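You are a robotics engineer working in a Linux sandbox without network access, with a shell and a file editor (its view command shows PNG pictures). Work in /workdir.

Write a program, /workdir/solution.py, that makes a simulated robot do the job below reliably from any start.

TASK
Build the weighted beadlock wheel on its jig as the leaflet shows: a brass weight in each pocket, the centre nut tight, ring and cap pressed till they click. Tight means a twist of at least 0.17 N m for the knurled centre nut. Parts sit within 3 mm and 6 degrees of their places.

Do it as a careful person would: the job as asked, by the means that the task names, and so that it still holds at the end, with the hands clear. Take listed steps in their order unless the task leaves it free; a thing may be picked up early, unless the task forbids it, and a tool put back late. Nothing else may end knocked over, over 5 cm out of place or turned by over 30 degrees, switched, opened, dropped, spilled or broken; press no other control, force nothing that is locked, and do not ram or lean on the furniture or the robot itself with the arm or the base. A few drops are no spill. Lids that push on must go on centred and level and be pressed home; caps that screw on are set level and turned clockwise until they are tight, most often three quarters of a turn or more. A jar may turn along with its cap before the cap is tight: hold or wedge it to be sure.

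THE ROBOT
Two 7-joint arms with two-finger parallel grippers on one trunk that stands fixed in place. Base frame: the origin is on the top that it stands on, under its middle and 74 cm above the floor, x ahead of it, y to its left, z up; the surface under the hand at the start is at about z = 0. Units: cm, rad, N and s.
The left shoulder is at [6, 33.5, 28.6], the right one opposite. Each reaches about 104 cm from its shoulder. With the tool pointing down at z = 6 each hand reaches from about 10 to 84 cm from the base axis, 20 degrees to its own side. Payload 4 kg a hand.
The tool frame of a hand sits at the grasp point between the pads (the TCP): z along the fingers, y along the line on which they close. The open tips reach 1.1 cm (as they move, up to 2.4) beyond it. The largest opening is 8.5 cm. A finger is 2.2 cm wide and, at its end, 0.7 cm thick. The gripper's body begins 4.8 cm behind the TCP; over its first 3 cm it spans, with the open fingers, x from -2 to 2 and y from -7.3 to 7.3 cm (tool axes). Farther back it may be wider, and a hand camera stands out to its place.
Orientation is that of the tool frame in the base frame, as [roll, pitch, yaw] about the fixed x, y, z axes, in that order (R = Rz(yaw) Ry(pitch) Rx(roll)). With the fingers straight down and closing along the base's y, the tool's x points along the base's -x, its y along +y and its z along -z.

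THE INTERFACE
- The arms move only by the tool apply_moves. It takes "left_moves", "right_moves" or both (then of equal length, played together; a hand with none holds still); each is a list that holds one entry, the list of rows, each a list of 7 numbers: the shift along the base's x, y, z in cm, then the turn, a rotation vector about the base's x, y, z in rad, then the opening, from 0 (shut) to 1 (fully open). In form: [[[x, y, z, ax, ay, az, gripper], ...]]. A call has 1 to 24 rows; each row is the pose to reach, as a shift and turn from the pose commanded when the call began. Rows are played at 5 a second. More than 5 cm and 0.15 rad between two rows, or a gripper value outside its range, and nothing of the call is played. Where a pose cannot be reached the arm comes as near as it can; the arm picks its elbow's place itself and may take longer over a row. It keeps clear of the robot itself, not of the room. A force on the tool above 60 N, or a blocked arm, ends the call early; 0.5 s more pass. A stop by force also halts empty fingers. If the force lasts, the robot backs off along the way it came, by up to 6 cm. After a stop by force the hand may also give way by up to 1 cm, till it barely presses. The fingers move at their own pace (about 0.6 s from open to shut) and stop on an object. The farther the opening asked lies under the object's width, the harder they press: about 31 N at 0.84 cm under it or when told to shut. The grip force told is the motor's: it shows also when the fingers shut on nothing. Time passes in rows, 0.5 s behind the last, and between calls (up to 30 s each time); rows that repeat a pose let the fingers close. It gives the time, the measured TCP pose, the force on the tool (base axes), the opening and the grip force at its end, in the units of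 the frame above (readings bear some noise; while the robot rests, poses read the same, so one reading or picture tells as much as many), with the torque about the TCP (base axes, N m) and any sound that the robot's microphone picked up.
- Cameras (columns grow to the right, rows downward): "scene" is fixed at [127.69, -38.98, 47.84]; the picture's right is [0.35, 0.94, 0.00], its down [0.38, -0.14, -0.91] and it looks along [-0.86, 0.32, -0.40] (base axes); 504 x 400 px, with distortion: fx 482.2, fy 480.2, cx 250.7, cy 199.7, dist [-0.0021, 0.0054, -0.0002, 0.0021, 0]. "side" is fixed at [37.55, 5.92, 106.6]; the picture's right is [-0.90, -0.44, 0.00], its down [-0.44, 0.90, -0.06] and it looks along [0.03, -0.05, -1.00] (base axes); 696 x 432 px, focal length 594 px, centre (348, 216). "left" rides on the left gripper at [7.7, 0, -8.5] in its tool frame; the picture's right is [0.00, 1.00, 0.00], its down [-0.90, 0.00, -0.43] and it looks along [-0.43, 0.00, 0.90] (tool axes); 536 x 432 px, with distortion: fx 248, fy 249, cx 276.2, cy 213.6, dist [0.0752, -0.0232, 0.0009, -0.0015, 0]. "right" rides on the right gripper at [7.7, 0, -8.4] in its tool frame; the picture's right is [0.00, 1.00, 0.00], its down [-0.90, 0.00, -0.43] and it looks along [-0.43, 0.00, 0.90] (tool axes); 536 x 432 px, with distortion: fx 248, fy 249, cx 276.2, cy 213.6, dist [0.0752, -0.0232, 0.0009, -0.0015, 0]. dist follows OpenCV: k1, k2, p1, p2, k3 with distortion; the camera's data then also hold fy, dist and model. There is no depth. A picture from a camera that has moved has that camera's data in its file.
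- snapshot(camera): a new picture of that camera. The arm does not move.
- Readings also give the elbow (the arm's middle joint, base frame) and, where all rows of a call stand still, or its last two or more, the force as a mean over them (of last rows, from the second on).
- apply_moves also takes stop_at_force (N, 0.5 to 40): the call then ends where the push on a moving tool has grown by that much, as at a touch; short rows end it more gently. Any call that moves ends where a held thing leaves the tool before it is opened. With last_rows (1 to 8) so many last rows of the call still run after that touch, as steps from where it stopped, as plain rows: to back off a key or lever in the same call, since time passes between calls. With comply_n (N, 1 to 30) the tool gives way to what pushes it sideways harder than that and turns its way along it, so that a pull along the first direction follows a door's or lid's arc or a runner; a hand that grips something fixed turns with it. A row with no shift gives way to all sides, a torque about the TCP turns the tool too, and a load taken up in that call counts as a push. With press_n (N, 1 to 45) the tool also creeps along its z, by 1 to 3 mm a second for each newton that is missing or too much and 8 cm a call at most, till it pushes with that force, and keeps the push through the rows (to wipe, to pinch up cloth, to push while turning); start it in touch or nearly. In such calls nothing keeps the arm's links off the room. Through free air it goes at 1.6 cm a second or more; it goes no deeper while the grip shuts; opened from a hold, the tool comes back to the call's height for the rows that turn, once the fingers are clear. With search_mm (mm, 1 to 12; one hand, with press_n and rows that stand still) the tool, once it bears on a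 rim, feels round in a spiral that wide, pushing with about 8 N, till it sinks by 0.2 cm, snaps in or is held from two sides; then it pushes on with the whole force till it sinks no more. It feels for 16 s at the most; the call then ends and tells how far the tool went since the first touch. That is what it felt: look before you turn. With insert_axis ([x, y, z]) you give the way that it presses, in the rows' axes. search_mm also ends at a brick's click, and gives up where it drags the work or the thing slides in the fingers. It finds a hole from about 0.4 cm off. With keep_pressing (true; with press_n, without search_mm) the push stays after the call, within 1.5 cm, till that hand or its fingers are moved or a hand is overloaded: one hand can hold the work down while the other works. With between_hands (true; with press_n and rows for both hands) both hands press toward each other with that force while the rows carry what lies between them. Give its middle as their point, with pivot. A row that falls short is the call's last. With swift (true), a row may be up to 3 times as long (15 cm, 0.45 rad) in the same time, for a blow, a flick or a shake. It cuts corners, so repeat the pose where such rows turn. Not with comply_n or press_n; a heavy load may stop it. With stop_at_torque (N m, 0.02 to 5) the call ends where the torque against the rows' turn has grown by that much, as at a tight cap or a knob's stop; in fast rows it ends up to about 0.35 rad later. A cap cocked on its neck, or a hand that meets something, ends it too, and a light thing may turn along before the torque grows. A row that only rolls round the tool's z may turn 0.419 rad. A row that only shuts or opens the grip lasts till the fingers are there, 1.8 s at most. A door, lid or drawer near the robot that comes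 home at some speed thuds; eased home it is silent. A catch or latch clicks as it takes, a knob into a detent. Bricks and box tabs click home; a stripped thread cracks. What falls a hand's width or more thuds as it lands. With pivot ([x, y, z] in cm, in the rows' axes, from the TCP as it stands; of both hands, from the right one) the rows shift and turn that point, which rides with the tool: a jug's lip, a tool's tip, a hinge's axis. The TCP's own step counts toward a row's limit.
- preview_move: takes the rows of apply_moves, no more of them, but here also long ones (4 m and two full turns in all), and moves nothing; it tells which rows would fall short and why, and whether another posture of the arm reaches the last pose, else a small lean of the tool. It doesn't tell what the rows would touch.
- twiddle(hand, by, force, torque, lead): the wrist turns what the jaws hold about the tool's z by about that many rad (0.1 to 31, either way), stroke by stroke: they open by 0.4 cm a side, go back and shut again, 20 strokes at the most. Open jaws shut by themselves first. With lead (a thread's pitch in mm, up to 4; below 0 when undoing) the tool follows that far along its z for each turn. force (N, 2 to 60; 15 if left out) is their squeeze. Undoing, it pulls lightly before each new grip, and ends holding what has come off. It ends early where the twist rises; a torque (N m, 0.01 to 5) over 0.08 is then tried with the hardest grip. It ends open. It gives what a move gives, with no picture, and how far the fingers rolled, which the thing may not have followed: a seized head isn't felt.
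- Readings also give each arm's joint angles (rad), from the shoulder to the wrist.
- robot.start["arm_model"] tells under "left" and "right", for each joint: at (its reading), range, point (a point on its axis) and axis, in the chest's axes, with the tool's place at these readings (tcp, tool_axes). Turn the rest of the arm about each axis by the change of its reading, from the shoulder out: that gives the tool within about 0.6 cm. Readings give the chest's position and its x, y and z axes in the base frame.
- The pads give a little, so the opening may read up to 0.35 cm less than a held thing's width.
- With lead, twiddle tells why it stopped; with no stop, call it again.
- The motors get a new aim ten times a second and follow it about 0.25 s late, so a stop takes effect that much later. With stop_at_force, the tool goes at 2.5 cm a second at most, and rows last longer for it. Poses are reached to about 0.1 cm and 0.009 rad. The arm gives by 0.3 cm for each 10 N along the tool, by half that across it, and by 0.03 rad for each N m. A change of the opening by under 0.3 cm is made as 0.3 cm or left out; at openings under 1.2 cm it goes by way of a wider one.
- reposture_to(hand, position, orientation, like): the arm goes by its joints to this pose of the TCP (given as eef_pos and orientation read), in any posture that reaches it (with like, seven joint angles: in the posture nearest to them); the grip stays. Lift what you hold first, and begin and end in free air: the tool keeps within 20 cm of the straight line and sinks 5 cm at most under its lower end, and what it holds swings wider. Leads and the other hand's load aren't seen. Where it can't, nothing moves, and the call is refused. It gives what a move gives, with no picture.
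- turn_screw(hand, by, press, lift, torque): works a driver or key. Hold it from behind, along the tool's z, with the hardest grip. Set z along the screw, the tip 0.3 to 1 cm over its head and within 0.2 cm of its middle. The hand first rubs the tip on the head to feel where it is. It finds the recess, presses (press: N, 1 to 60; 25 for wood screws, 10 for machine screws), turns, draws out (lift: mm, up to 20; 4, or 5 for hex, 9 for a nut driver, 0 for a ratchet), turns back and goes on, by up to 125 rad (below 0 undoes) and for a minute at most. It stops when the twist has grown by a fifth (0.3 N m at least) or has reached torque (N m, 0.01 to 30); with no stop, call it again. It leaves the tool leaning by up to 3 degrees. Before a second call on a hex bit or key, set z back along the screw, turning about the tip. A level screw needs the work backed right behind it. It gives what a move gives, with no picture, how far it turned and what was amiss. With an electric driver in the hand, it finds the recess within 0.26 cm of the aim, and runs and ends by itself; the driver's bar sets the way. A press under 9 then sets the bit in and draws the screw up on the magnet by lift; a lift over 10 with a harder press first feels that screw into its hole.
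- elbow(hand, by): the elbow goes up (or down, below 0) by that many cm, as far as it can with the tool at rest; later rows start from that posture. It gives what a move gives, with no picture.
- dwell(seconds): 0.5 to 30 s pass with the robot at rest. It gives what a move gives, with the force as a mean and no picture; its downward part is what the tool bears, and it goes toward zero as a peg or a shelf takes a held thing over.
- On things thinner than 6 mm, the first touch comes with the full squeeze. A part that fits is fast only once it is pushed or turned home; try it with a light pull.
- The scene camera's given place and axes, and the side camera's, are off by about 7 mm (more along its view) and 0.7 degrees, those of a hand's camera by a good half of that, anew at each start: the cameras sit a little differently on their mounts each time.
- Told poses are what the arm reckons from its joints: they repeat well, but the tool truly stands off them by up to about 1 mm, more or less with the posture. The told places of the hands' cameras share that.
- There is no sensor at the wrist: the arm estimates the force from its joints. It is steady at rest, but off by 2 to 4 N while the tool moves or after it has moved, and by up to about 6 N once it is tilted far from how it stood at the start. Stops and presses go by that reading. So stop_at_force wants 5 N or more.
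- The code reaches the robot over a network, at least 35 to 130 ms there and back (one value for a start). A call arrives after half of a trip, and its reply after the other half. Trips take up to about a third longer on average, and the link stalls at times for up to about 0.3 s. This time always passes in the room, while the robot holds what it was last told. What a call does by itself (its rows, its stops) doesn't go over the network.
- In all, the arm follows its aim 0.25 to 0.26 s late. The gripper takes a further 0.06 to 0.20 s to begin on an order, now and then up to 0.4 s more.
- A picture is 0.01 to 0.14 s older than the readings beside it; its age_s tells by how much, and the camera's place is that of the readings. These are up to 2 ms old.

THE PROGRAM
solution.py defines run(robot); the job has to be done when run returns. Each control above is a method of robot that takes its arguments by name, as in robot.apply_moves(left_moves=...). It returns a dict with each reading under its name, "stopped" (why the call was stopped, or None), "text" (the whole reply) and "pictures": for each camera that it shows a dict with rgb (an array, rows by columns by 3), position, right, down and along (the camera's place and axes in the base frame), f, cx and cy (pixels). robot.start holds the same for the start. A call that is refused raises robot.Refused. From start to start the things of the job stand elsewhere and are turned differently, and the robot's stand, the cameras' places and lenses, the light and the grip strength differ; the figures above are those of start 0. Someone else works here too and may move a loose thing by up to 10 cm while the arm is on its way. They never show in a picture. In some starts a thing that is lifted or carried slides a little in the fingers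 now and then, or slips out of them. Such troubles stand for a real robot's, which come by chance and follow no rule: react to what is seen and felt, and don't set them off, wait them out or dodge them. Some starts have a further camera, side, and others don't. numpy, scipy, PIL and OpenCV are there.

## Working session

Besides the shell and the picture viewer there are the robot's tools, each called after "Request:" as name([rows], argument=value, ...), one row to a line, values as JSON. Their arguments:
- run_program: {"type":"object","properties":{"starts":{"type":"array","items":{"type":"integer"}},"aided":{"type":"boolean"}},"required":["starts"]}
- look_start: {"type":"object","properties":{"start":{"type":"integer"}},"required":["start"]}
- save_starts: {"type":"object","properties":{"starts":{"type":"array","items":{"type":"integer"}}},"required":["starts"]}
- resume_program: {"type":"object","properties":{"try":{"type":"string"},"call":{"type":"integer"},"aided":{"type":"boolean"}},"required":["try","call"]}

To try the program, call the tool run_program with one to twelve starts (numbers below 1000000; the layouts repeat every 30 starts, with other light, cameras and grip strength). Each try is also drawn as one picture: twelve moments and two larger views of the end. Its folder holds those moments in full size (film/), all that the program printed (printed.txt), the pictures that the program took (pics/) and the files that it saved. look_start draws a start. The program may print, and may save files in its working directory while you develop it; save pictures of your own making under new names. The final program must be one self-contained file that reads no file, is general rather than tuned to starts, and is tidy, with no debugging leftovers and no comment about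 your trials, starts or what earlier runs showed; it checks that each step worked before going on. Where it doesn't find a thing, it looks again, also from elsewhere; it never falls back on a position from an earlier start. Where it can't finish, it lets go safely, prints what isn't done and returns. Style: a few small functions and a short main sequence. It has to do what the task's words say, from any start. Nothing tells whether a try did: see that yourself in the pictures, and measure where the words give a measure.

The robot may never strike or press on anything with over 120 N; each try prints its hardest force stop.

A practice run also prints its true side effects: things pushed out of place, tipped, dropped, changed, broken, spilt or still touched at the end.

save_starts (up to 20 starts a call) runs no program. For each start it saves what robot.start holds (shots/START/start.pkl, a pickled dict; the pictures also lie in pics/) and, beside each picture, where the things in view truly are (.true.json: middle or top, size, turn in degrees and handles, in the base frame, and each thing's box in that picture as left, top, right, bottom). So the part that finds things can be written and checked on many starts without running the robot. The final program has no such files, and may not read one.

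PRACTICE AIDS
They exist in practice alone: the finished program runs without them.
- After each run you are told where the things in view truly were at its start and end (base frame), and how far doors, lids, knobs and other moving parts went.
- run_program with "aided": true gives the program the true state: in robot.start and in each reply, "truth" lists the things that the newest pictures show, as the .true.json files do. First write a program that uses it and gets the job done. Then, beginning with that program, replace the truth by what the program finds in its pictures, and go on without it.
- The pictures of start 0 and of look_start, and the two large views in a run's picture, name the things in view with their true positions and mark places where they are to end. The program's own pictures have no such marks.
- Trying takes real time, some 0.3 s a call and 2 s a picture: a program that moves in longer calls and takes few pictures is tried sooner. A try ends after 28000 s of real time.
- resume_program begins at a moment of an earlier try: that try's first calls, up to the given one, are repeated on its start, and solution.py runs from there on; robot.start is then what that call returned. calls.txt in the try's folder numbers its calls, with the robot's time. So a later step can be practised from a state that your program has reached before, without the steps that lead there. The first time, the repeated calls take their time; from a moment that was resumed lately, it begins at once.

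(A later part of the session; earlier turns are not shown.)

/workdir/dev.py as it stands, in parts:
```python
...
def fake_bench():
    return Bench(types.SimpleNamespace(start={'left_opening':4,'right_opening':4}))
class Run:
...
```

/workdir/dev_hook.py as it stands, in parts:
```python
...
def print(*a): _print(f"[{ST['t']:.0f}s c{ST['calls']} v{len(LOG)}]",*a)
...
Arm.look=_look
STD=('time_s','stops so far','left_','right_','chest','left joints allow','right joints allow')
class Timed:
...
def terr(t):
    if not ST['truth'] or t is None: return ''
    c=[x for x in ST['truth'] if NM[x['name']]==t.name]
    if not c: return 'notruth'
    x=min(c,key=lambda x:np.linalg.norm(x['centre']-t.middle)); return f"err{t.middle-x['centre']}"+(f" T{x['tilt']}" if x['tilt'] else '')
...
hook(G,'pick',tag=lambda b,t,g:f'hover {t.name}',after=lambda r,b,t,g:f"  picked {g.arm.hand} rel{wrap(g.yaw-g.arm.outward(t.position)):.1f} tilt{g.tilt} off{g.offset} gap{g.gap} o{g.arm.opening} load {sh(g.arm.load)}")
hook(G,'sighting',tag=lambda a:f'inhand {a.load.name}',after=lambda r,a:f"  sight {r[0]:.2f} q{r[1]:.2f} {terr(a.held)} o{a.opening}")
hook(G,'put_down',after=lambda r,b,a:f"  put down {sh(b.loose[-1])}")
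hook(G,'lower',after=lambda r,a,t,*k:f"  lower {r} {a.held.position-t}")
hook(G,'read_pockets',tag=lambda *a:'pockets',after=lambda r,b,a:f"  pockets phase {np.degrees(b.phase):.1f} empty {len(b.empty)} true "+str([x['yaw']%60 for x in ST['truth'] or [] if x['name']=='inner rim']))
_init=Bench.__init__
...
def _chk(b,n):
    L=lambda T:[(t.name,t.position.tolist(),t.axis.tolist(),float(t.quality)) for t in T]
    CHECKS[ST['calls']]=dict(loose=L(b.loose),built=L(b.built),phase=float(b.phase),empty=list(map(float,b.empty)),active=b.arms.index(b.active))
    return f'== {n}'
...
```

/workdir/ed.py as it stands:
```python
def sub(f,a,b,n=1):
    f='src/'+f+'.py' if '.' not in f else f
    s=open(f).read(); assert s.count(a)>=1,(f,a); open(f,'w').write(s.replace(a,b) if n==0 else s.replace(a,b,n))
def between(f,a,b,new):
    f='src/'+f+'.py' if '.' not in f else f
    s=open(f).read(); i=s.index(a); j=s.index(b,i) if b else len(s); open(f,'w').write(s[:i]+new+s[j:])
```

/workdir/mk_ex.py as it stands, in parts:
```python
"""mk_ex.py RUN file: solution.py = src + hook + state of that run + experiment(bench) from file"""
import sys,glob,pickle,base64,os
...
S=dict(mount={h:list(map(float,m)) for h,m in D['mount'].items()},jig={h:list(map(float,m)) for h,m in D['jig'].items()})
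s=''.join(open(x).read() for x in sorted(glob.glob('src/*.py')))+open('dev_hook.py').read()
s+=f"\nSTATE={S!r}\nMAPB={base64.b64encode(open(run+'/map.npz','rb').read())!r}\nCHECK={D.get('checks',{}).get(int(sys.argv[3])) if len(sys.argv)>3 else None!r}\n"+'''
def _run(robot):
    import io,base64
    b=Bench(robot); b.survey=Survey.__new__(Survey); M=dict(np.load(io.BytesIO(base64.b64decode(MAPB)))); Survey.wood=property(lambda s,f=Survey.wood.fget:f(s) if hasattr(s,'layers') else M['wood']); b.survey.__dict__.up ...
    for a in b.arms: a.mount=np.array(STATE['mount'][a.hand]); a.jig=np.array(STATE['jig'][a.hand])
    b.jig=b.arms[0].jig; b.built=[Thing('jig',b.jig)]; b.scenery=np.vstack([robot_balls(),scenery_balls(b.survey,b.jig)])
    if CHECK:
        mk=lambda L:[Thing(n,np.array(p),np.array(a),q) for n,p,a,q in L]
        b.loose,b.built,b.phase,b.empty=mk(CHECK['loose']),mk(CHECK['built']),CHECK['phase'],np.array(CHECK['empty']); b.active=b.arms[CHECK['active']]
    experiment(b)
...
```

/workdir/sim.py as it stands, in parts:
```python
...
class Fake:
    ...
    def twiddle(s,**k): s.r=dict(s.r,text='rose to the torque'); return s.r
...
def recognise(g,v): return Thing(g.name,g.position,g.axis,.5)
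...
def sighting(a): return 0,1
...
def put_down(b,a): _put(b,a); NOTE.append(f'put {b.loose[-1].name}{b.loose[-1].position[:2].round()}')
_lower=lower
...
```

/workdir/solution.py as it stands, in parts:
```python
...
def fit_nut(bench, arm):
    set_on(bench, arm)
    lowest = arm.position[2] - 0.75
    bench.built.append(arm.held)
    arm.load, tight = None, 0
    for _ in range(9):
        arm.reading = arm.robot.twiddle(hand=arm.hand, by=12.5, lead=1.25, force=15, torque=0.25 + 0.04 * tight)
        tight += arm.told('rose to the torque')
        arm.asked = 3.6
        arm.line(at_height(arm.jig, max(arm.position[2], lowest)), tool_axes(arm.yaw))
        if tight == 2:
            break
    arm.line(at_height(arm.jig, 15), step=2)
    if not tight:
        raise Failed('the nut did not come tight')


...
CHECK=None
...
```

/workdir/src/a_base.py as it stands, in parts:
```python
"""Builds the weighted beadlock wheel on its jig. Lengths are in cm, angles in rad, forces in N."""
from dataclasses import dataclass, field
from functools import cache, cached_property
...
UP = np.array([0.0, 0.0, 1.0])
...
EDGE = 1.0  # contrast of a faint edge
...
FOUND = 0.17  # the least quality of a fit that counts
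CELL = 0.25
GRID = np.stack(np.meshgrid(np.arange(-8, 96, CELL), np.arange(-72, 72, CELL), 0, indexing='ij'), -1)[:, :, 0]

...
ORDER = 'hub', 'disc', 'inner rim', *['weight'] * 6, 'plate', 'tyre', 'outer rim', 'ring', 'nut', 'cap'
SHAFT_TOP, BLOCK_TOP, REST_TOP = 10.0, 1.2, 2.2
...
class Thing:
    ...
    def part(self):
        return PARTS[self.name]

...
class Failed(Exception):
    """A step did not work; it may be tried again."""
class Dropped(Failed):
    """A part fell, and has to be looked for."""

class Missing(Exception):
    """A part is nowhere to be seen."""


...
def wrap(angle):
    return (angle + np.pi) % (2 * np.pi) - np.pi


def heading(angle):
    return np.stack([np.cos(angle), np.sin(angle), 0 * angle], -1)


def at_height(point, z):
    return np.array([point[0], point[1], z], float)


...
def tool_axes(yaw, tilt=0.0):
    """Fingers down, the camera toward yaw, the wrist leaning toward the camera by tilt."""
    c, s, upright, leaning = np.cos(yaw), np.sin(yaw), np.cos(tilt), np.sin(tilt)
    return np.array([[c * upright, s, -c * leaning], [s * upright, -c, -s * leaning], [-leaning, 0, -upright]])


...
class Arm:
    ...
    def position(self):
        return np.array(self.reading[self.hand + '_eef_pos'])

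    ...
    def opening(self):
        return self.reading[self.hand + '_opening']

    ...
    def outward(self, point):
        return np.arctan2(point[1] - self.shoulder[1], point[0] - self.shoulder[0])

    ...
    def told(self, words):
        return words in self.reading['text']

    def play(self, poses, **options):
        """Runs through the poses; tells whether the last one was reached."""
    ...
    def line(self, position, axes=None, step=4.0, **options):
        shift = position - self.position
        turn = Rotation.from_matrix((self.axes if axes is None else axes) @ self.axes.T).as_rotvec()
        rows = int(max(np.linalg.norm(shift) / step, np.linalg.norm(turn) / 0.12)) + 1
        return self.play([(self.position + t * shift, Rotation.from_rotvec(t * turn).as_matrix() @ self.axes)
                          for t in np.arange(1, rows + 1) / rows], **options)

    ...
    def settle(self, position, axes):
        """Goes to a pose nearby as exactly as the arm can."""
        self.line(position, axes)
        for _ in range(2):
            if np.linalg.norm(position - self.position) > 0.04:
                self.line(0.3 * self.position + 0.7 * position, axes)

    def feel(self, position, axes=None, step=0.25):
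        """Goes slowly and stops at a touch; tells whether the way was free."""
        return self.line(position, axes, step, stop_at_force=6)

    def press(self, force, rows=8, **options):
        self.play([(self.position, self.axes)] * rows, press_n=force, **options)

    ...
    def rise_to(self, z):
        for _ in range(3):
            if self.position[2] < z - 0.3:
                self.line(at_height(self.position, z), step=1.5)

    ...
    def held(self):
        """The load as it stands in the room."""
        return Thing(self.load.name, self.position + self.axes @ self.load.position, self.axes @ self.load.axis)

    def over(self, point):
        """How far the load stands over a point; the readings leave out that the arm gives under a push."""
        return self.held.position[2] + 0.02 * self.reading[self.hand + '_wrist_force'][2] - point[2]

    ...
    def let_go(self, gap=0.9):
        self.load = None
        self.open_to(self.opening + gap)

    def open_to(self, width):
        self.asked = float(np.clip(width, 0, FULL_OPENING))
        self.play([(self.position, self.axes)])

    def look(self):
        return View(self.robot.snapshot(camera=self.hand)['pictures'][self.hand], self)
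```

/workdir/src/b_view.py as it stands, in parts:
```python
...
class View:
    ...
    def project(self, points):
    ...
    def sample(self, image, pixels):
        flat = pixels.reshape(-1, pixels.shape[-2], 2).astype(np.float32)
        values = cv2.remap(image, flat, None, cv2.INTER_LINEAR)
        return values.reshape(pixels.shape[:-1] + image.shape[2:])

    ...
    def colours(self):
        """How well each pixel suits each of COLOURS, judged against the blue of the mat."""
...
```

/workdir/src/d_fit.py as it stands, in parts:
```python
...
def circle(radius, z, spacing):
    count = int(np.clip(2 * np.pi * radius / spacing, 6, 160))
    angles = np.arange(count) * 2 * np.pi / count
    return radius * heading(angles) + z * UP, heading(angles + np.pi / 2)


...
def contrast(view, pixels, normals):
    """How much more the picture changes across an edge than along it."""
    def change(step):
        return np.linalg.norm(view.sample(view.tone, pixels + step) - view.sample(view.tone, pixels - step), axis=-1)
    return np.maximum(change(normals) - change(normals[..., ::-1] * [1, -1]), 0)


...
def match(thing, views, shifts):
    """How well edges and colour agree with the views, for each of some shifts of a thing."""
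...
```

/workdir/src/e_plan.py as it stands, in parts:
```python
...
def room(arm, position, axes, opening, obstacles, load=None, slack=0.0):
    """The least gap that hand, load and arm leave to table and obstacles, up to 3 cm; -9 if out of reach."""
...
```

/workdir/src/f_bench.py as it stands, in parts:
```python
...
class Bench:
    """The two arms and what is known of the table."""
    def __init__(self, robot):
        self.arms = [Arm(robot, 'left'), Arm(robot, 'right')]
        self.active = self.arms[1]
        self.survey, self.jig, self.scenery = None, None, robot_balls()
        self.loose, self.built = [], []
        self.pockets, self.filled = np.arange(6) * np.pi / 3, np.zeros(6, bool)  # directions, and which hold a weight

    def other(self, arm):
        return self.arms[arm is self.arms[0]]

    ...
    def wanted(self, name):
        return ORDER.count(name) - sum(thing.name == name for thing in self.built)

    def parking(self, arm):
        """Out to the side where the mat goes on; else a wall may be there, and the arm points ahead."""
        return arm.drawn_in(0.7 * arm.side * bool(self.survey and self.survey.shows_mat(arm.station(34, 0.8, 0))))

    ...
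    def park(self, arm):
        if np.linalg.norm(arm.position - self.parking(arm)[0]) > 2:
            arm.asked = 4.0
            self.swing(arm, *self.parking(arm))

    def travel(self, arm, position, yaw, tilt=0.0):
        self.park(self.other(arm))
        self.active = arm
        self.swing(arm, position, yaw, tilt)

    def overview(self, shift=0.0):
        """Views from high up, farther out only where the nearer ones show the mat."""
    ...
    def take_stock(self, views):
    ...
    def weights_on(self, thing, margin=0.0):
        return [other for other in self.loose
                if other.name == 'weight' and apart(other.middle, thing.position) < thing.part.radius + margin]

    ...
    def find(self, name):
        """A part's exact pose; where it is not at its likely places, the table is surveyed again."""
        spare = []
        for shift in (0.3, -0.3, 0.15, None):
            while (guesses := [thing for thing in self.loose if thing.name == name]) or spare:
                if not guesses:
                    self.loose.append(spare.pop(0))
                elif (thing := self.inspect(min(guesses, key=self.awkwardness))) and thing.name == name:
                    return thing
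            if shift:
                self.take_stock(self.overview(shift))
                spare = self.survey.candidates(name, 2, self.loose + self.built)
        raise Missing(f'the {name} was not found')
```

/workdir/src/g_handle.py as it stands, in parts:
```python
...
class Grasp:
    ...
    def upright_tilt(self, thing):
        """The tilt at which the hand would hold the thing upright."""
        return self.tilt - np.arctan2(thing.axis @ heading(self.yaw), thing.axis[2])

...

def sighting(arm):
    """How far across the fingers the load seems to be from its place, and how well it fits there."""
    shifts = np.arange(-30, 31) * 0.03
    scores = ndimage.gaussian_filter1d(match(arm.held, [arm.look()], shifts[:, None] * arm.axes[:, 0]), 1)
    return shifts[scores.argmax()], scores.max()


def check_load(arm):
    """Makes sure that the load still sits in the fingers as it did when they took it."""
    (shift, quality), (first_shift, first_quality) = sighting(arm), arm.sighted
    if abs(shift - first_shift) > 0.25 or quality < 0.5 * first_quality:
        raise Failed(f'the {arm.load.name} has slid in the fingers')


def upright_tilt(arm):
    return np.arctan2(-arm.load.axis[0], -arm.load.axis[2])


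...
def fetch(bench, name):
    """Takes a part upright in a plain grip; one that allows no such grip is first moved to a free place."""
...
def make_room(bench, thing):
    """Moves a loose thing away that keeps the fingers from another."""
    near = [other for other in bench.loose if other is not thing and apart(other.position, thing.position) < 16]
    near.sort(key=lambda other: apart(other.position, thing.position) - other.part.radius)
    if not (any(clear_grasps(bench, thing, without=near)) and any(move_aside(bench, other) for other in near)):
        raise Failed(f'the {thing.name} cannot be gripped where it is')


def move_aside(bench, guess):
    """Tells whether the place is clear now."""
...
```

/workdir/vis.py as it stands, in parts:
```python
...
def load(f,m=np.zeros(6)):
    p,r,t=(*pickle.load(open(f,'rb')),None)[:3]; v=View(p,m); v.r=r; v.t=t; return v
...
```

```bash
cd /workdir && cat > /tmp/e.py <<'E'
import sys; sys.path.insert(0,'.')
from ed import *
between('g_handle','def sighting(arm):','def upright_tilt(arm):','''def sighting(arm):
    """How well the load shows at each of SLIDES across the fingers."""
    return ndimage.gaussian_filter1d(match(arm.held, [arm.look()], SLIDES[:, None] * arm.axes[:, 0]), 1)


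def check_load(arm):
    """Makes sure that the load still sits in the fingers as it did when they took it."""
    scores, first = sighting(arm), SLIDES[np.argmax(arm.sighted * (abs(SLIDES) < 0.21))]
    if scores[abs(SLIDES - first) < 0.11].max() < 0.86 * scores.max():
        raise Failed(f'the {arm.load.name} has slid in the fingers')


''')
sub('a_base',"CELL = 0.25\n","SLIDES = np.arange(-40, 41) * 0.03\nCELL = 0.25\n")
E
python3 /tmp/e.py; cat > src/h_build.py <<'E'

# ---------------------------------------------------------------- building

def probes():
    """Aims round a point, the nearest first."""
    rings = [radius * heading(np.arange(count) * 2 * np.pi / count * stride)
             for radius, count, stride in ((0, 2, 1), (0.12, 7, 3), (0.23, 11, 4), (0.34, 13, 5))]
    return np.vstack(rings)


def bring_over(bench, arm, target, yaws):
    """Carries the load upright to stand just over a point; gives the tool's axes there."""
    obstacles, tilt = bench.obstacles(arm), upright_tilt(arm)
    hover = at_height(target, max(target[2] + 1.5, SHAFT_TOP + 0.8 - arm.load.part.tip))

    def pose(point, yaw):
        return point - tool_axes(yaw, tilt) @ arm.load.position, tool_axes(yaw, tilt)
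    yaw = max(yaws, key=lambda yaw: min(room(arm, *pose(hover, yaw), arm.opening + 1, obstacles), 0.3))
    bench.travel(arm, pose(hover, yaw)[0], yaw, tilt)
    check_load(arm)
    if any(arm.feel(*pose(target + 0.4 * UP, yaw), 0.4) for _ in range(3)):
        arm.settle(*pose(target, yaw))
        return tool_axes(yaw, tilt)
    raise Failed(f'something was in the way of the {arm.load.name}')


def lower(arm, target, axes, slack=0.15):
    """Lowers the load to a point; where it is held up, it taps round for the opening."""
    for i, probe in enumerate(probes()):
        place = target + probe - axes @ arm.load.position
        if i:
            arm.line(at_height(place, arm.position[2] + 0.3), axes)
        arm.feel(place - 0.1 * UP, axes, 0.2)
        if arm.over(target) < slack:
            return
    raise Failed(f'the {arm.load.name} did not go down to its seat')


def release(bench, arm, gap=0.9):
    bench.built.append(arm.held)
    arm.let_go(gap)
    arm.rise_to(15)


def round_yaws(arm):
    return arm.outward(arm.jig) + np.array([0, 0.8, -0.8, 1.6, -1.6])


def set_on(bench, arm):
    """Threads the load over the shaft and down to its seat."""
    axes = bring_over(bench, arm, at_height(arm.jig, SHAFT_TOP + 0.45), round_yaws(arm))
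    lower(arm, at_height(arm.jig, arm.load.part.seat), axes)


def fit_plain(bench, arm):
    set_on(bench, arm)
    release(bench, arm)


def fit_hub(bench, arm):
    """Turns the hub on the socket under a light push till its hex foot drops in."""
    seat = at_height(arm.jig, arm.load.part.seat)
    axes = bring_over(bench, arm, seat + 1.3 * UP, round_yaws(arm))
    for i, probe in enumerate(probes()[1:9]):
        arm.settle(seat + probe + 1.2 * UP - axes @ arm.load.position, axes)
        arm.feel(seat + probe + 0.3 * UP - axes @ arm.load.position, axes, 0.1)
        if arm.over(seat) > 0.5:
            turns = Rotation.from_rotvec(np.linspace(0.05, 1.2, 24)[:, None] * UP * (-1) ** i).as_matrix() @ axes
            arm.play([(at_height(seat + probe - turned @ arm.load.position, arm.position[2]), turned)
                      for turned in turns], press_n=10, stop_at_torque=0.3)
            axes = tool_axes(arm.yaw, upright_tilt(arm))
        if 0.15 < arm.over(seat) < 0.6:
            arm.press(10)
        if arm.over(seat) < 0.25:
            return release(bench, arm)
    raise Failed('the hub did not go into its socket')


def pocket(arm, angle, z):
    return at_height(arm.jig, z) + 1.55 * heading(angle)


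def look_down(bench, arm, z=13):
    """A view from straight over the jig."""
    obstacles = bench.obstacles(arm)
    for yaw in sorted(arm.outward(arm.jig) + np.arange(-2.4, 2.5, 0.2), key=lambda yaw: abs(wrap(yaw - arm.yaw))):
        place = at_height(arm.jig, z) - 7.7 * heading(yaw)
        if room(arm, place, tool_axes(yaw), arm.opening, obstacles) > 1.5:
            bench.travel(arm, place, yaw)
            return arm.look()
    raise Failed('the jig cannot be seen from above')


def read_pockets(bench, arm):
    """Finds how the inner rim is turned and which of its pockets hold a weight."""
    view = look_down(bench, arm)
    edge, _ = circle(0.55, 0, 0.1)
    angles = bench.pockets + np.linspace(-np.pi / 6, np.pi / 6, 121)[:, None]
    strengths = []
    for z in (5.8, 6.6):
        centres = pocket(arm, angles, z)[:, :, None]
        pixels = view.project(centres + edge)
        normals = pixels - view.project(centres)
        strength = contrast(view, pixels, normals / np.linalg.norm(normals, axis=-1, keepdims=True))
        strengths.append((strength / (strength + 3 * EDGE)).mean(-1))
    bench.pockets = angles[ndimage.gaussian_filter1d(np.max(strengths, 0).mean(1), 2).argmax()]
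    tops = view.project(pocket(arm, bench.pockets, 6.6)[:, None] + 0.7 * edge)
    brass, glare = (view.sample(view.colours[colour], tops).mean(1) for colour in ('brass', 'glare'))
    bench.filled = brass + glare * bench.filled > 0.3
    bench.built = [thing for thing in bench.built if thing.name != 'weight']
    bench.built += [Thing('weight', pocket(arm, angle, 4.4)) for angle in bench.pockets[bench.filled]]


def fit_inner_rim(bench, arm):
    fit_plain(bench, arm)
    read_pockets(bench, arm)


def fit_weight(bench, arm):
    """Sets a weight part way into an empty pocket, the fingers to either side of the shaft, and lets it drop."""
    index = bench.filled.argmin()
    angle = bench.pockets[index]
    axes = bring_over(bench, arm, pocket(arm, angle, 6.25), [angle, angle + np.pi])
    lower(arm, pocket(arm, angle, 5.35), axes, slack=0.22)
    release(bench, arm, 0.6)
    bench.filled[index] = True
    read_pockets(bench, arm)
    if not bench.filled[index]:
        raise Dropped('a weight did not stay in its pocket')


def fit_ring(bench, arm):
    """Lays the ring on and presses it home with the fingertips."""
    clicks = arm.clicks
    fit_plain(bench, arm)
    arm.open_to(4.5)
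    for turn, force in ((0, 22), (1.5, 28), (-0.8, 35), (0.7, 42)):
        axes = tool_axes(arm.outward(arm.jig) + turn)
        arm.line(at_height(arm.jig, 12.4), axes)
        arm.feel(at_height(arm.jig, 10.9), axes, 0.15)
        arm.press(force, rows=10)
        arm.rise_to(14)
        if arm.clicks > clicks:
            return
    bench.built.pop()
    raise Stuck('the ring did not click')


def fit_nut(bench, arm):
    """Runs the nut down its thread, then tightens it twice over."""
    set_on(bench, arm)
    nut, arm.load, tight = arm.held, None, 0
    for _ in range(9):
        arm.reading = arm.robot.twiddle(hand=arm.hand, by=12.5, lead=1.25, force=15, torque=0.25 + 0.04 * tight)
        tight, gone = tight + arm.told('rose to the torque'), arm.told('nothing')
        arm.open_to(3.6)
        if gone or tight == 2:
            break
        arm.line(at_height(arm.jig, max(arm.position[2], 11.5)), tool_axes(arm.yaw))
    arm.rise_to(15)
    if not tight:
        raise Dropped('the nut fell off the shaft') if gone else Stuck('the nut did not come tight')
    bench.built.append(nut)


def fit_cap(bench, arm):
    seat, clicks = at_height(arm.jig, arm.load.part.seat), arm.clicks
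    axes = bring_over(bench, arm, seat + 0.8 * UP, round_yaws(arm))
    for i, probe in enumerate(probes()[1:12]):
        place = seat + probe - axes @ arm.load.position
        arm.settle(place + 0.7 * UP, axes)
        arm.feel(place - 0.3 * UP, axes, 0.15)
        arm.press(min(16 + 4 * i, 32))
        if arm.clicks > clicks:
            return release(bench, arm)
    raise Failed('the cap did not click')


FITTING = {'hub': fit_hub, 'inner rim': fit_inner_rim, 'weight': fit_weight,
           'ring': fit_ring, 'nut': fit_nut, 'cap': fit_cap}


def clear_jig(bench):
    while weights := bench.weights_on(bench.built[0], margin=0.3):
        if not move_aside(bench, weights[0]):
            make_room(bench, bench.loose[-1])


def build(bench, name):
    if bench.wanted(name):
        FITTING.get(name, fit_plain)(bench, fetch(bench, name))


def recover(bench, trouble):
    """After a step that failed: puts down what a hand holds, and looks for what fell."""
    arm = bench.active
    if arm.load:
        arm.rise_to(arm.position[2] + SHAFT_TOP + 1 - arm.held.position[2])
        put_down(bench, arm)
    if isinstance(trouble, Dropped):
        arm.rise_to(15)
        bench.take_stock(bench.overview())


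def persist(bench, step, *arguments):
    trouble = None
    for _ in range(7):
        try:
            if trouble:
                print(f'Trying again, as {trouble}.')
                recover(bench, trouble)
            return step(bench, *arguments)
        except Failed as failure:
            trouble = failure
    raise Stuck(trouble)


def withdraw(bench):
    """Empties the hands and takes them clear of the work."""
    for arm in bench.active, bench.other(bench.active):
        with suppress(Failed, bench.refused):
            if arm.load:
                recover(bench, None)
        with suppress(Failed, bench.refused):
            if arm.load:
                arm.feel(at_height(arm.position, 2), step=0.4)
                arm.let_go()
            arm.rise_to(15)
            bench.park(arm)


def run(robot):
    bench = Bench(robot)
    try:
        persist(bench, Bench.prepare)
        persist(bench, clear_jig)
        while missing := bench.missing():
            persist(bench, build, missing[0])
        print('The wheel is built.')
    except (Stuck, robot.Refused) as trouble:
        print(f'Stopped, as {trouble}. Not done: {", ".join(bench.missing())}.')
    withdraw(bench)
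E
cat > /tmp/e.py <<'E'
import sys; sys.path.insert(0,'.')
from ed import *
sub('a_base','''class Missing(Exception):
    """A part is nowhere to be seen."""''','''class Stuck(Exception):
    """The job cannot go on."""''')
sub('f_bench','raise Missing(','raise Stuck(')
sub('a_base','from dataclasses','from contextlib import suppress\nfrom dataclasses')
sub('f_bench',"        self.active = self.arms[1]\n","        self.active, self.refused = self.arms[1], robot.Refused\n")
sub('f_bench','''    def parking(self, arm):''','''    def missing(self):
        return [name for name in dict.fromkeys(ORDER) if self.wanted(name) > 0]

    def parking(self, arm):''')
sub('dev_hook.py','''after=lambda r,a:f"  sight {r[0]:.2f} q{r[1]:.2f} {terr(a.held)} o{a.opening}")''','''after=lambda r,a:f"  sight {SLIDES[r.argmax()]:.2f} q{r.max():.2f} {terr(a.held)} o{a.opening}")''')
sub('dev_hook.py','''after=lambda r,a,t,*k:f"  lower {r} {a.held.position-t}")''','''after=lambda r,a,t,*k:f"  lower {a.held.position-t}")''')
sub('dev_hook.py','''phase {np.degrees(b.phase):.1f} empty {len(b.empty)} true''','''phase {np.degrees(b.pockets[0]):.1f} filled {b.filled*1} true''')
sub('dev_hook.py',"phase=float(b.phase),empty=list(map(float,b.empty))","pockets=b.pockets.tolist(),filled=b.filled.tolist()")
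sub('mk_ex.py',"b.loose,b.built,b.phase,b.empty=mk(CHECK['loose']),mk(CHECK['built']),CHECK['phase'],np.array(CHECK['empty'])","b.loose,b.built,b.pockets,b.filled=mk(CHECK['loose']),mk(CHECK['built']),np.array(CHECK['pockets']),np.array(CHECK['filled'])")
sub('dev.py',"types.SimpleNamespace(start=","types.SimpleNamespace(Refused=KeyError,start=")
sub('dev_hook.py',"STD=('time_s','stops so far'","STD=('time_s','stops so far'")
E
python3 /tmp/e.py; grep -n "stops so far" dev_hook.py | cut -c1-100; cat sim.py | head -70
```

```text
12:STD=('time_s','stops so far','left_','right_','chest','left joints allow','right joints allow')
"""kinematic dry run of the planning on saved maps + true layouts"""
exec(open("dev.py").read())
import json,os,traceback
G=globals()
class Refused(Exception): pass
class Fake:
    Refused=Refused
    def __init__(s,L):
        d=pickle.load(open(f'shots/{L}/start.pkl','rb')); s.start={k:v for k,v in d.items() if k.startswith(('left_','right_'))}; s.start.update(text='',stopped=None); s.r=dict(s.start); s.t=0; s.width=0; s.worst=0
    def apply_moves(s,**k):
        h='left' if 'left_moves' in k else 'right'; rows=np.array(k[h+'_moves'][0]); r=s.r=dict(s.r); a=[x for x in B.arms if x.hand==h][0]
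        d=np.diff(np.vstack([np.zeros(7),rows]),axis=0); Rs=Rotation.from_rotvec(np.vstack([np.zeros(3),rows[:,3:6]]))
        assert np.linalg.norm(d[:,:3],axis=1).max()<5 and (Rs[1:]*Rs[:-1].inv()).magnitude().max()<0.15,'row too long'
        p=np.array(r[h+'_eef_pos'])+rows[-1,:3]; Rr=Rs[-1]*Rotation.from_euler('xyz',r[h+'_orientation']); ax=Rr.as_matrix()
        r[h+'_eef_pos']=list(p); r[h+'_orientation']=list(Rr.as_euler('xyz')); r[h+'_opening']=rows[-1,6]*8.5 if rows[-1,6] else s.width
        q=list(r[h+'_joint angles']); q[6]=-a.side*wrap(np.arctan2(ax[0,1],-ax[1,1])-a.outward(p-31*ax[:,2])); r[h+'_joint angles']=q
        r['text']='snap' if 'press_n' in k else ''; s.t+=len(rows)*.2+.6
        return r
    def twiddle(s,**k): s.r=dict(s.r,text='rose to the torque'); return s.r
class FS:
    def __init__(s,views=None,heights=None): s.__dict__.update(MAP)
    shows_mat=Survey.shows_mat
Survey=FS
Arm.look=lambda s:types.SimpleNamespace(correct=lambda m:None,arm=s)
def stock(b,views):
    b.survey=FS()
    if b.jig is None: b.jig=JIG; b.built=[Thing('jig',JIG)]
    b.scenery=np.vstack([robot_balls(),scenery_balls(b.survey,b.jig)])
    if not b.loose and len(b.built)==1: b.loose=[Thing(n,c-UP*min(c[2],PARTS[n].height/2),quality=.5) if c[2]!=.5 else lying(Thing(n,c-1.1*UP),np.radians(t['yaw']+90)) for n,c,t in T if n in PARTS]
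Bench.take_stock=stock
calibrate=lambda arm,views,jig:(np.zeros(6),JIG,0.1 if len(views)>=6 else print('few cal views',len(views)) or 0.1)
def recognise(g,v): return Thing(g.name,g.position,g.axis,.5)
def sweep(t,*a): return Thing(t.name,t.position,t.axis,t.quality)
def refine(t,*a): return t
def sighting(a): return 0,1
def read_pockets(b,a):
    look_down(b,a); n=sum(t.name=='weight' for t in b.built); b.empty=PH+np.arange(n,6)*np.pi/3
_pick=pick
def pick(b,t,g):
    R.width=t.part.width; 
    if g.tilt or g.offset or g.gap<1 or not t.upright or not b.serves_jig(g.arm): NOTE.append(f"{t.name}{t.position[:2].round()}{g.arm.hand[0]} t{g.tilt} o{g.offset} g{g.gap}"+' lying'*(not t.upright))
    _pick(b,t,g)
_put=put_down
def put_down(b,a): _put(b,a); NOTE.append(f'put {b.loose[-1].name}{b.loose[-1].position[:2].round()}')
_lower=lower
def lower(arm,target,axes,*a):
    g=room(arm,target-axes@arm.load.position,axes,arm.opening+1,np.vstack([B.scenery,B.obstacles(arm)[len(B.scenery):len(B.scenery)+24]]))
    if g<1: NOTE.append(f'!tight {arm.load.name} {g:.1f}')
    return _lower(arm,target,axes,*a)
_init=Bench.__init__
def _i(s,r): _init(s,r); G['B']=s
Bench.__init__=_i
import json
def jig_of(L):
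    f=f'maps/{L}.jig'
    return np.array(json.load(open(f)))
for L in map(int,sys.argv[1:]) if sys.argv[1:] else sorted(int(f[5:-4]) for f in glob.glob('maps/*.npz')):
    MAP=dict(np.load(f'maps/{L}.npz')); T=[(NM[t['name']],np.array(t['centre']),t) for t in truth(L)]; JIG=jig_of(L); R=Fake(L); NOTE=[]; PH=np.random.rand(); t0=time.time()
    print('==',L,JIG[:2],end=' ')
    try: run(R)
    except Exception: print(traceback.format_exc()[-400:]); break
    print('  ',' | '.join(NOTE),f'| {R.t:.0f}s cpu {time.time()-t0:.0f}')
```

```bash
cd /workdir && cat > /tmp/e.py <<'E'
import sys; sys.path.insert(0,'.')
from ed import *
sub('h_build',"    nut, arm.load, tight = arm.held, None, 0\n","    nut, lowest, arm.load, tight = arm.held, arm.position[2] - 0.75, None, 0\n")
sub('h_build',"max(arm.position[2], 11.5)","max(arm.position[2], lowest)")
sub('sim.py',"def recognise(g,v):","def recognise(g,v,j):")
sub('sim.py',"def sighting(a): return 0,1","def sighting(a): return 1-abs(SLIDES)")
sub('sim.py',"look_down(b,a); n=sum(t.name=='weight' for t in b.built); b.empty=PH+np.arange(n,6)*np.pi/3","look_down(b,a); b.pockets=PH+np.arange(6)*np.pi/3")
sub('sim.py',"def lower(arm,target,axes,*a):","def lower(arm,target,axes,**a):")
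sub('sim.py',"_lower(arm,target,axes,*a)","_lower(arm,target,axes,**a)")
sub('sim.py',"    def twiddle(","    def reposture_to(s,hand,position,orientation,like): s.r=dict(s.r,**{hand+'_eef_pos':position,hand+'_orientation':orientation,hand+'_joint angles':like}); return s.r\n    def twiddle(")
E
python3 /tmp/e.py; nproc; (timeout 280 python3 -u sim.py 1 > /tmp/s1.txt 2>&1 & timeout 280 python3 -u sim.py 25 > /tmp/s2.txt 2>&1; wait); cat /tmp/s1.txt /tmp/s2.txt | cut -c1-700
```

```text
2
== 1 [ 30.53 -15.02] Trying again, as the hub did not go into its socket.
Trying again, as the hub did not go into its socket.
Trying again, as the hub did not go into its socket.
Trying again, as the hub did not go into its socket.
Trying again, as the hub did not go into its socket.
Trying again, as the hub did not go into its socket.
Stopped, as the hub did not go into its socket. Not done: hub, disc, inner rim, weight, plate, tyre, outer rim, ring, nut, cap.
   put hub[ 20. -18.] | put hub[ 20. -18.] | put hub[ 20. -18.] | put hub[ 20. -18.] | put hub[ 20. -18.] | put hub[ 20. -18.] | put hub[ 20. -18.] | 686s cpu 6
== 25 [25.62 -5.05] Trying again, as the hub did not go into its socket.
Trying again, as the hub did not go into its socket.
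Trying again, as the hub did not go into its socket.
Trying again, as the hub did not go into its socket.
Trying again, as the hub did not go into its socket.
Trying again, as the hub did not go into its socket.
Stopped, as the hub did not go into its socket. Not done: hub, disc, inner rim, weight, plate, tyre, outer rim, ring, nut, cap.
   hub[ 24. -31.]r t0.35 o0 g1.1 | put hub[ 26. -24.] | put hub[36. -6.] | put hub[36. -6.] | put hub[36. -6.] | put hub[36. -6.] | put hub[36. -6.] | put hub[36. -6.] | put hub[36. -6.] | 723s cpu 7
```

```bash
cd /workdir && python3 - <<'E'
from ed import *
sub('sim.py',"        r[h+'_eef_pos']=list(p);","        p[2]-=.3*('press_n' in k); r[h+'_eef_pos']=list(p);")
E
(timeout 280 python3 -u sim.py 1 > /tmp/s1.txt 2>&1 & timeout 280 python3 -u sim.py 25 > /tmp/s2.txt 2>&1; wait); cat /tmp/s1.txt /tmp/s2.txt | cut -c1-700; cat src/*.py dev_hook.py > solution.py
```

```text
== 1 [ 30.53 -15.02] The wheel is built.
   cap[ 19. -42.]r t0.35 o0 g1.1 | put cap[ 24. -30.] | 648s cpu 13
== 25 [25.62 -5.05] The wheel is built.
   hub[ 24. -31.]r t0.35 o0 g1.1 | put hub[ 26. -24.] | put weight[ 30. -14.] | weight[23. 32.]l t0.35 o0 g1.1 | put weight[26. 20.] | plate[16. 29.]l t0.5 o0 g1.1 | put plate[20. 22.] | outer rim[  8. -44.]r t0.5 o0 g1.1 | put outer rim[ 20. -20.] | nut[31. -9.]r t0.35 o0 g1.1 | put nut[ 36. -10.] | cap[28.  1.]l t-0.35 o0 g1.1 | put cap[36. -2.] | 878s cpu 21
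```

Request:
run_program(starts=[120,121,122,123,124,126,127,130,131,142,144,145], aided=true)

```text
start 120: the program ran to its end; ended at 1334 s after 570 calls; force stops 0; side effects: none; picture: runs/025_start120/film.png
truly, at the start (base frame, cm): hex hub middle [52.6, 4.6, 3.9], turned -30.0 degrees; brass disc middle [65.4, -4.1, 0.4], turned -108.0 degrees; inner rim middle [32.1, -28.4, 0.9], turned 116.0 degrees; trail tyre middle [22.0, 17.3, 1.9], turned 94.0 degrees; retaining plate middle [50.5, -19.6, 0.6], turned 31.0 degrees; spoked outer rim middle [56.8, -4.8, 0.6], turned 74.0 degrees; brass weight middle [33.1, -18.5, 1.1], turned 110.0 degrees; brass weight middle [22.1, 0.6, 1.1], turned 46.0 degrees; brass weight middle [40.6, 5.1, 1.1], turned 126.0 degrees; brass weight middle [37.1, -12.2, 1.1], turned 152.0 degrees; brass weight middle [9.4, -0.5, 1.1], turned -153.0 degrees; brass weight middle [48.1, -3.6, 1.9], turned -44.0 degrees; beadlock ring middle [68.4, 7.5, 2.5], turned -6.0 degrees; knurled centre nut middle [64.4, -10.4, 0.8], turned -125.0 degrees; hub cap middle [84.7, 5.8, 0.6], turned -149.0 degrees; leaflet middle [55.8, 25.5, 13.3], turned -6.0 degrees
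truly, at the end (base frame, cm): hex hub middle [45.0, -4.5, 6.1], turned -5.0 degrees; brass disc middle [45.0, -4.5, 3.6], turned -108.0 degrees; inner rim middle [45.0, -4.5, 4.9], turned 133.0 degrees; trail tyre middle [45.0, -4.5, 6.3], turned 137.0 degrees; retaining plate middle [45.0, -4.5, 7.1], turned 42.0 degrees; spoked outer rim middle [45.0, -4.6, 8.4], turned 56.0 degrees; brass weight middle [46.6, -4.2, 5.5], turned 89.0 degrees; brass weight middle [43.6, -4.9, 5.5], turned -1.0 degrees; brass weight middle [46.1, -5.6, 5.5], turned 166.0 degrees; beadlock ring middle [45.0, -4.6, 8.9], turned -60.0 degrees; knurled centre nut middle [45.0, -4.5, 9.7], turned -143.0 degrees; hub cap middle [45.0, -4.5, 10.7], turned 122.0 degrees; leaflet middle [55.8, 25.5, 13.3], turned -6.0 degrees

start 121: the program ran to its end; ended at 2179 s after 1103 calls; force stops 0; side effects: none; picture: runs/025_start121/film.png
truly, at the start (base frame, cm): hex hub middle [27.4, -23.0, 3.9], turned 37.0 degrees; brass disc middle [21.8, -9.6, 0.4], turned 115.0 degrees; inner rim middle [38.3, -21.7, 0.9], turned 73.0 degrees; trail tyre middle [46.9, 19.4, 1.9], turned 101.0 degrees; retaining plate middle [31.2, 21.7, 0.6], turned 92.0 degrees; spoked outer rim middle [26.7, -54.8, 0.6], turned 178.0 degrees; brass weight middle [26.1, 17.3, 1.1], turned 63.0 degrees; brass weight middle [35.6, -6.9, 1.1], turned -157.0 degrees; brass weight middle [41.1, -4.0, 1.1], turned -11.0 degrees; brass weight middle [43.9, -7.5, 1.1], turned -147.0 degrees; brass weight middle [43.8, -29.3, 1.1], turned 31.0 degrees; beadlock ring middle [35.1, -40.5, 2.5], turned -78.0 degrees; knurled centre nut middle [22.5, -24.1, 0.8], turned -131.0 degrees; hub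 cap middle [19.4, -42.4, 0.6], turned -81.0 degrees; leaflet middle [60.0, -15.1, 13.3], turned -85.0 degrees; ring rest middle [34.2, -36.4, 1.1], turned -78.0 degrees
truly, at the end (base frame, cm):

start 122: the simulator could not run this start; take another

start 123: the program ran to its end; ended at 1062 s after 470 calls; force stops 0; side effects: none; picture: runs/025_start123/film.png
truly, at the start (base frame, cm): hex hub middle [26.8, -32.2, 3.9], turned 161.0 degrees; brass disc middle [20.4, -14.8, 0.4], turned -96.0 degrees; inner rim middle [31.8, 9.4, 0.9], turned -26.0 degrees; trail tyre middle [28.2, 33.1, 1.9], turned 55.0 degrees; retaining plate middle [4.3, 23.7, 0.6], turned -138.0 degrees; spoked outer rim middle [31.1, -26.0, 0.6], turned 85.0 degrees; brass weight middle [22.6, 1.1, 1.9], turned -61.0 degrees; brass weight middle [8.6, 14.0, 1.1], turned -159.0 degrees; brass weight middle [10.5, -8.7, 1.1], turned -105.0 degrees; brass weight middle [13.7, -4.6, 1.1], turned -52.0 degrees; brass weight middle [6.9, 5.5, 1.1], turned -146.0 degrees; brass weight middle [13.6, 7.9, 1.1], turned -82.0 degrees; beadlock ring middle [33.3, -16.0, 2.5], turned -91.0 degrees; knurled centre nut middle [17.3, -21.4, 0.8], turned -81.0 degrees; hub cap middle [26.3, -8.4, 0.6], turned -152.0 degrees; leaflet middle [50.2, -3.2, 13.3], turned -96.0 degrees
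truly, at the end (base frame, cm): hex hub middle [20.5, 0.0, 6.1], turned 150.0 degrees; brass disc middle [20.5, 0.0, 3.7], turned -90.0 degrees; inner rim middle [20.5, -0.1, 4.9], turned -49.0 degrees; trail tyre middle [28.2, 33.1, 1.9], turned 55.0 degrees; retaining plate middle [4.3, 23.7, 0.6], turned -138.0 degrees; spoked outer rim middle [31.1, -26.0, 0.6], turned 85.0 degrees; brass weight middle [21.0, 1.4, 5.5], turned -14.0 degrees; brass weight middle [22.0, 0.3, 5.5], turned 136.0 degrees; brass weight middle [20.0, -1.5, 5.5], turned -128.0 degrees; brass weight middle [19.5, 1.1, 5.5], turned 72.0 degrees; brass weight middle [6.9, 5.5, 1.1], turned -146.0 degrees; brass weight middle [19.0, -0.3, 5.5], turned 21.0 degrees; beadlock ring middle [33.3, -16.0, 2.5], turned -91.0 degrees; knurled centre nut middle [17.3, -21.4, 0.8], turned -81.0 degrees; hub cap middle [26.3, -8.4, 0.6], turned -152.0 degrees

start 124: the program ran to its end; ended at 497 s after 188 calls; force stops 0; side effects: none; picture: runs/025_start124/film.png
truly, at the start (base frame, cm): hex hub middle [31.4, -3.2, 4.7], turned 86.0 degrees; brass disc middle [28.4, -25.6, 0.4], turned 73.0 degrees; inner rim middle [20.6, -8.4, 0.9], turned -152.0 degrees; trail tyre middle [39.0, 37.2, 1.9], turned 101.0 degrees; retaining plate middle [15.9, 18.7, 0.6], turned 97.0 degrees; spoked outer rim middle [20.3, 1.7, 0.6], turned 163.0 degrees; brass weight middle [40.3, -8.3, 1.1], turned -99.0 degrees; brass weight middle [34.7, 8.0, 1.1], turned 78.0 degrees; brass weight middle [17.7, 34.0, 1.1], turned 85.0 degrees; brass weight middle [7.0, 13.0, 1.1], turned -68.0 degrees; brass weight middle [46.2, 18.6, 1.1], turned -99.0 degrees; brass weight middle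 [45.7, 3.0, 1.1], turned -29.0 degrees; beadlock ring middle [40.3, -24.3, 2.5], turned -95.0 degrees; knurled centre nut middle [21.5, -25.5, 0.8], turned -16.0 degrees; hub cap middle [38.9, 3.0, 0.6], turned 54.0 degrees; leaflet middle [62.7, -0.1, 13.3], turned -81.0 degrees
truly, at the end (base frame, cm): hex hub middle [31.4, -3.2, 4.7], turned 86.0 degrees; brass disc middle [28.4, -25.6, 0.4], turned 73.0 degrees; inner rim middle [20.6, -8.4, 0.9], turned -152.0 degrees; trail tyre middle [39.0, 37.2, 1.9], turned 101.0 degrees; retaining plate middle [15.9, 18.7, 0.6], turned 97.0 degrees; spoked outer rim middle [20.3, 1.7, 0.6], turned 163.0 degrees; brass weight middle [40.3, -8.3, 1.1], turned -99.0 degrees; brass weight middle [34.7, 8.0, 1.1], turned 78.0 degrees; brass weight middle [17.7, 34.0, 1.1], turned 85.0 degrees; brass weight middle [7.0, 13.0, 1.1], turned -68.0 degrees; brass weight middle [46.2, 18.6, 1.1], turned -99.0 degrees; brass weight middle [45.7, 3.0, 1.1], turned -29.0 degrees; beadlock ring middle [40.3, -24.3, 2.5], turned -95.0 degrees; knurled centre nut middle [21.5, -25.5, 0.8], turned -16.0 degrees; hub cap middle [38.9, 3.0, 0.6], turned 54.0 degrees

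start 126: the simulator could not run this start; take another

start 127: the program did not end by itself; ended at 121 s after 55 calls; force stops 0; side effects: none; picture: runs/025_start127/film.png
truly, at the start (base frame, cm): hex hub middle [11.8, 3.2, 3.9], turned -8.0 degrees; brass disc middle [21.3, -42.0, 0.4], turned 51.0 degrees; inner rim middle [32.4, -1.7, 0.9], turned 135.0 degrees; trail tyre middle [31.1, 21.2, 1.9], turned -88.0 degrees; retaining plate middle [32.8, 11.2, 0.6], turned 11.0 degrees; spoked outer rim middle [8.5, -20.1, 0.6], turned 11.0 degrees; brass weight middle [24.5, 31.9, 1.1], turned 172.0 degrees; brass weight middle [20.6, 35.1, 1.1], turned -166.0 degrees; brass weight middle [7.1, 8.9, 1.1], turned -73.0 degrees; brass weight middle [35.0, -19.0, 1.1], turned 47.0 degrees; brass weight middle [11.7, -2.7, 1.1], turned -126.0 degrees; brass weight middle [7.2, 1.5, 1.1], turned 134.0 degrees; beadlock ring middle [29.4, -24.3, 2.5], turned -92.0 degrees; knurled centre nut middle [18.0, -30.9, 0.8], turned 124.0 degrees; hub cap middle [34.9, -36.7, 0.6], turned 154.0 degrees; leaflet middle [51.1, -0.8, 13.3], turned -94.0 degrees
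truly, at the end (base frame, cm): hex hub middle [11.8, 3.2, 3.9], turned -8.0 degrees; brass disc middle [21.3, -42.0, 0.4], turned 51.0 degrees; inner rim middle [32.4, -1.7, 0.9], turned 135.0 degrees; trail tyre middle [31.1, 21.2, 1.9], turned -88.0 degrees; retaining plate middle [32.8, 11.2, 0.6], turned 11.0 degrees; spoked outer rim middle [8.5, -20.1, 0.6], turned 11.0 degrees; brass weight middle [24.5, 31.9, 1.1], turned 172.0 degrees; brass weight middle [20.6, 35.1, 1.1], turned -166.0 degrees; brass weight middle [7.1, 8.9, 1.1], turned -73.0 degrees; brass weight middle [35.0, -19.0, 1.1], turned 47.0 degrees; brass weight middle [11.7, -2.7, 1.1], turned -126.0 degrees; brass weight middle [7.2, 1.5, 1.1], turned 134.0 degrees; beadlock ring middle [29.4, -24.3, 2.5], turned -92.0 degrees; knurled centre nut middle [18.0, -30.9, 0.8], turned 124.0 degrees; hub cap middle [34.9, -36.7, 0.6], turned 154.0 degrees; weight block middle [19.2, 11.0, 0.6], turned -90.0 degrees

start 130: the program ran to its end; ended at 1224 s after 542 calls; force stops 0; side effects: none; picture: runs/025_start130/film.png
truly, at the start (base frame, cm): hex hub middle [39.4, 12.0, 3.9], turned -141.0 degrees; brass disc middle [45.3, -27.6, 0.4], turned -147.0 degrees; inner rim middle [40.8, 2.1, 0.9], turned -16.0 degrees; trail tyre middle [14.1, 14.9, 1.9], turned 66.0 degrees; retaining plate middle [16.1, -9.0, 0.6], turned -153.0 degrees; spoked outer rim middle [61.7, -0.7, 0.6], turned 76.0 degrees; brass weight middle [18.0, -2.3, 1.1], turned -150.0 degrees; brass weight middle [47.6, -13.9, 1.1], turned -22.0 degrees; brass weight middle [38.9, -19.4, 1.1], turned -122.0 degrees; brass weight middle [48.7, -7.1, 1.9], turned -5.0 degrees; brass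 weight middle [24.1, 4.6, 1.1], turned -154.0 degrees; brass weight middle [26.4, -14.4, 1.1], turned 67.0 degrees; beadlock ring middle [66.4, 9.6, 2.5], turned 7.0 degrees; knurled centre nut middle [62.1, -7.2, 0.8], turned 157.0 degrees; hub cap middle [68.6, -23.8, 0.6], turned 45.0 degrees; leaflet middle [52.8, 27.3, 13.3], turned 1.0 degrees
truly, at the end (base frame, cm): hex hub middle [45.0, -4.5, 6.1], turned -124.0 degrees; brass disc middle [45.0, -4.5, 3.6], turned -125.0 degrees; inner rim middle [45.0, -4.5, 4.9], turned -82.0 degrees; trail tyre middle [45.0, -4.5, 6.3], turned 17.0 degrees; retaining plate middle [45.0, -4.5, 7.1], turned -125.0 degrees; spoked outer rim middle [45.0, -4.5, 8.4], turned 77.0 degrees; brass weight middle [43.8, -5.5, 5.5], turned -176.0 degrees; beadlock ring middle [45.0, -4.5, 8.9], turned -66.0 degrees; knurled centre nut middle [45.0, -4.5, 9.7], turned 120.0 degrees; hub cap middle [45.0, -4.5, 10.7], turned 85.0 degrees; leaflet middle [52.8, 27.3, 13.3], turned 1.0 degrees

start 131: the simulator could not run this start; take another

start 142: the program ran to its end; ended at 1409 s after 630 calls; force stops 0; side effects: none; picture: runs/025_start142/film.png
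truly, at the start (base frame, cm): hex hub middle [18.1, -33.5, 3.9], turned 52.0 degrees; brass disc middle [29.6, -8.4, 0.4], turned 95.0 degrees; inner rim middle [51.4, 27.7, 0.9], turned 65.0 degrees; trail tyre middle [26.8, 33.6, 1.9], turned -37.0 degrees; retaining plate middle [18.4, 16.8, 0.6], turned 116.0 degrees; spoked outer rim middle [41.0, -1.9, 0.6], turned -166.0 degrees; brass weight middle [40.0, 13.3, 1.1], turned 113.0 degrees; brass weight middle [37.2, 4.0, 1.1], turned 150.0 degrees; brass weight middle [38.4, 8.3, 1.1], turned -78.0 degrees; brass weight middle [23.1, -15.1, 1.1], turned -133.0 degrees; brass weight middle [21.2, 3.2, 1.1], turned -154.0 degrees; brass weight middle [29.8, -7.8, 1.8], turned -83.0 degrees; beadlock ring middle [38.1, -22.3, 2.5], turned -86.0 degrees; knurled centre nut middle [10.2, -15.1, 0.8], turned 26.0 degrees; hub cap middle [45.1, -9.7, 0.6], turned 74.0 degrees; leaflet middle [58.4, -8.7, 13.3], turned -91.0 degrees
truly, at the end (base frame, cm): hex hub middle [30.5, 0.0, 6.1], turned 85.0 degrees; brass disc middle [30.5, 0.0, 3.6], turned 96.0 degrees; inner rim middle [30.5, 0.0, 4.9], turned 15.0 degrees; trail tyre middle [30.4, 0.0, 6.3], turned -63.0 degrees; retaining plate middle [30.5, 0.0, 7.1], turned 89.0 degrees; spoked outer rim middle [30.5, 0.0, 8.4], turned 177.0 degrees; brass weight middle [31.9, 0.4, 5.5], turned 160.0 degrees; brass weight middle [29.4, 1.1, 5.5], turned 124.0 degrees; brass weight middle [30.9, 1.4, 5.5], turned 19.0 degrees; brass weight middle [31.6, -1.1, 5.5], turned -101.0 degrees; brass weight middle [29.0, -0.4, 5.5], turned 99.0 degrees; brass weight middle [30.1, -1.5, 5.5], turned -131.0 degrees; beadlock ring middle [30.5, 0.0, 8.9], turned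 -133.0 degrees; knurled centre nut middle [30.5, 0.0, 9.7], turned -6.0 degrees; hub cap middle [30.5, 0.0, 10.7], turned -172.0 degrees

start 144: the program ran to its end; ended at 1606 s after 717 calls; force stops 0; side effects: none; picture: runs/025_start144/film.png
truly, at the start (base frame, cm): hex hub middle [34.4, -45.4, 3.9], turned 101.0 degrees; brass disc middle [14.6, -23.1, 0.4], turned 133.0 degrees; inner rim middle [28.5, -3.9, 0.9], turned 119.0 degrees; trail tyre middle [26.9, 15.9, 1.9], turned -112.0 degrees; retaining plate middle [13.0, -14.1, 0.6], turned -176.0 degrees; spoked outer rim middle [30.1, -54.5, 0.6], turned 63.0 degrees; brass weight middle [22.3, -25.7, 1.1], turned 156.0 degrees; brass weight middle [21.4, -8.3, 0.5], turned 169.0 degrees; brass weight middle [6.7, 17.7, 1.1], turned -130.0 degrees; brass weight middle [17.0, 16.0, 1.1], turned 141.0 degrees; brass weight middle [30.8, -19.0, 1.1], turned 115.0 degrees; brass weight middle [5.7, -4.5, 1.1], turned -122.0 degrees; beadlock ring middle [28.5, -34.8, 2.5], turned -104.0 degrees; knurled centre nut middle [15.8, -40.1, 0.8], turned -82.0 degrees; hub cap middle [4.8, -20.4, 0.6], turned -89.0 degrees; leaflet middle [51.0, -10.8, 13.3], turned -75.0 degrees
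truly, at the end (base frame, cm): hex hub middle [20.5, -15.0, 6.1], turned -153.0 degrees; brass disc middle [20.6, -15.0, 3.6], turned 137.0 degrees; inner rim middle [20.5, -15.0, 4.9], turned 98.0 degrees; trail tyre middle [20.6, -15.0, 6.3], turned -151.0 degrees; retaining plate middle [20.5, -15.0, 7.1], turned -89.0 degrees; spoked outer rim middle [20.5, -15.0, 8.4], turned 136.0 degrees; brass weight middle [21.9, -15.6, 5.5], turned -145.0 degrees; brass weight middle [20.7, -16.6, 5.5], turned 133.0 degrees; brass weight middle [21.7, -14.1, 5.5], turned -124.0 degrees; brass weight middle [20.3, -13.5, 5.5], turned 86.0 degrees; brass weight middle [19.1, -14.5, 5.5], turned -25.0 degrees; brass weight middle [19.3, -16.0, 5.5], turned 136.0 degrees; beadlock ring middle [20.5, -15.0, 8.9], turned -17.0 degrees; knurled centre nut middle [20.5, -15.0, 9.7], turned -136.0 degrees; hub cap middle [20.5, -15.0, 10.7], turned -121.0 degrees; ring rest middle [29.5, -30.7, 1.1], turned -104.0 degrees

start 145: the simulator could not run this start; take another
```

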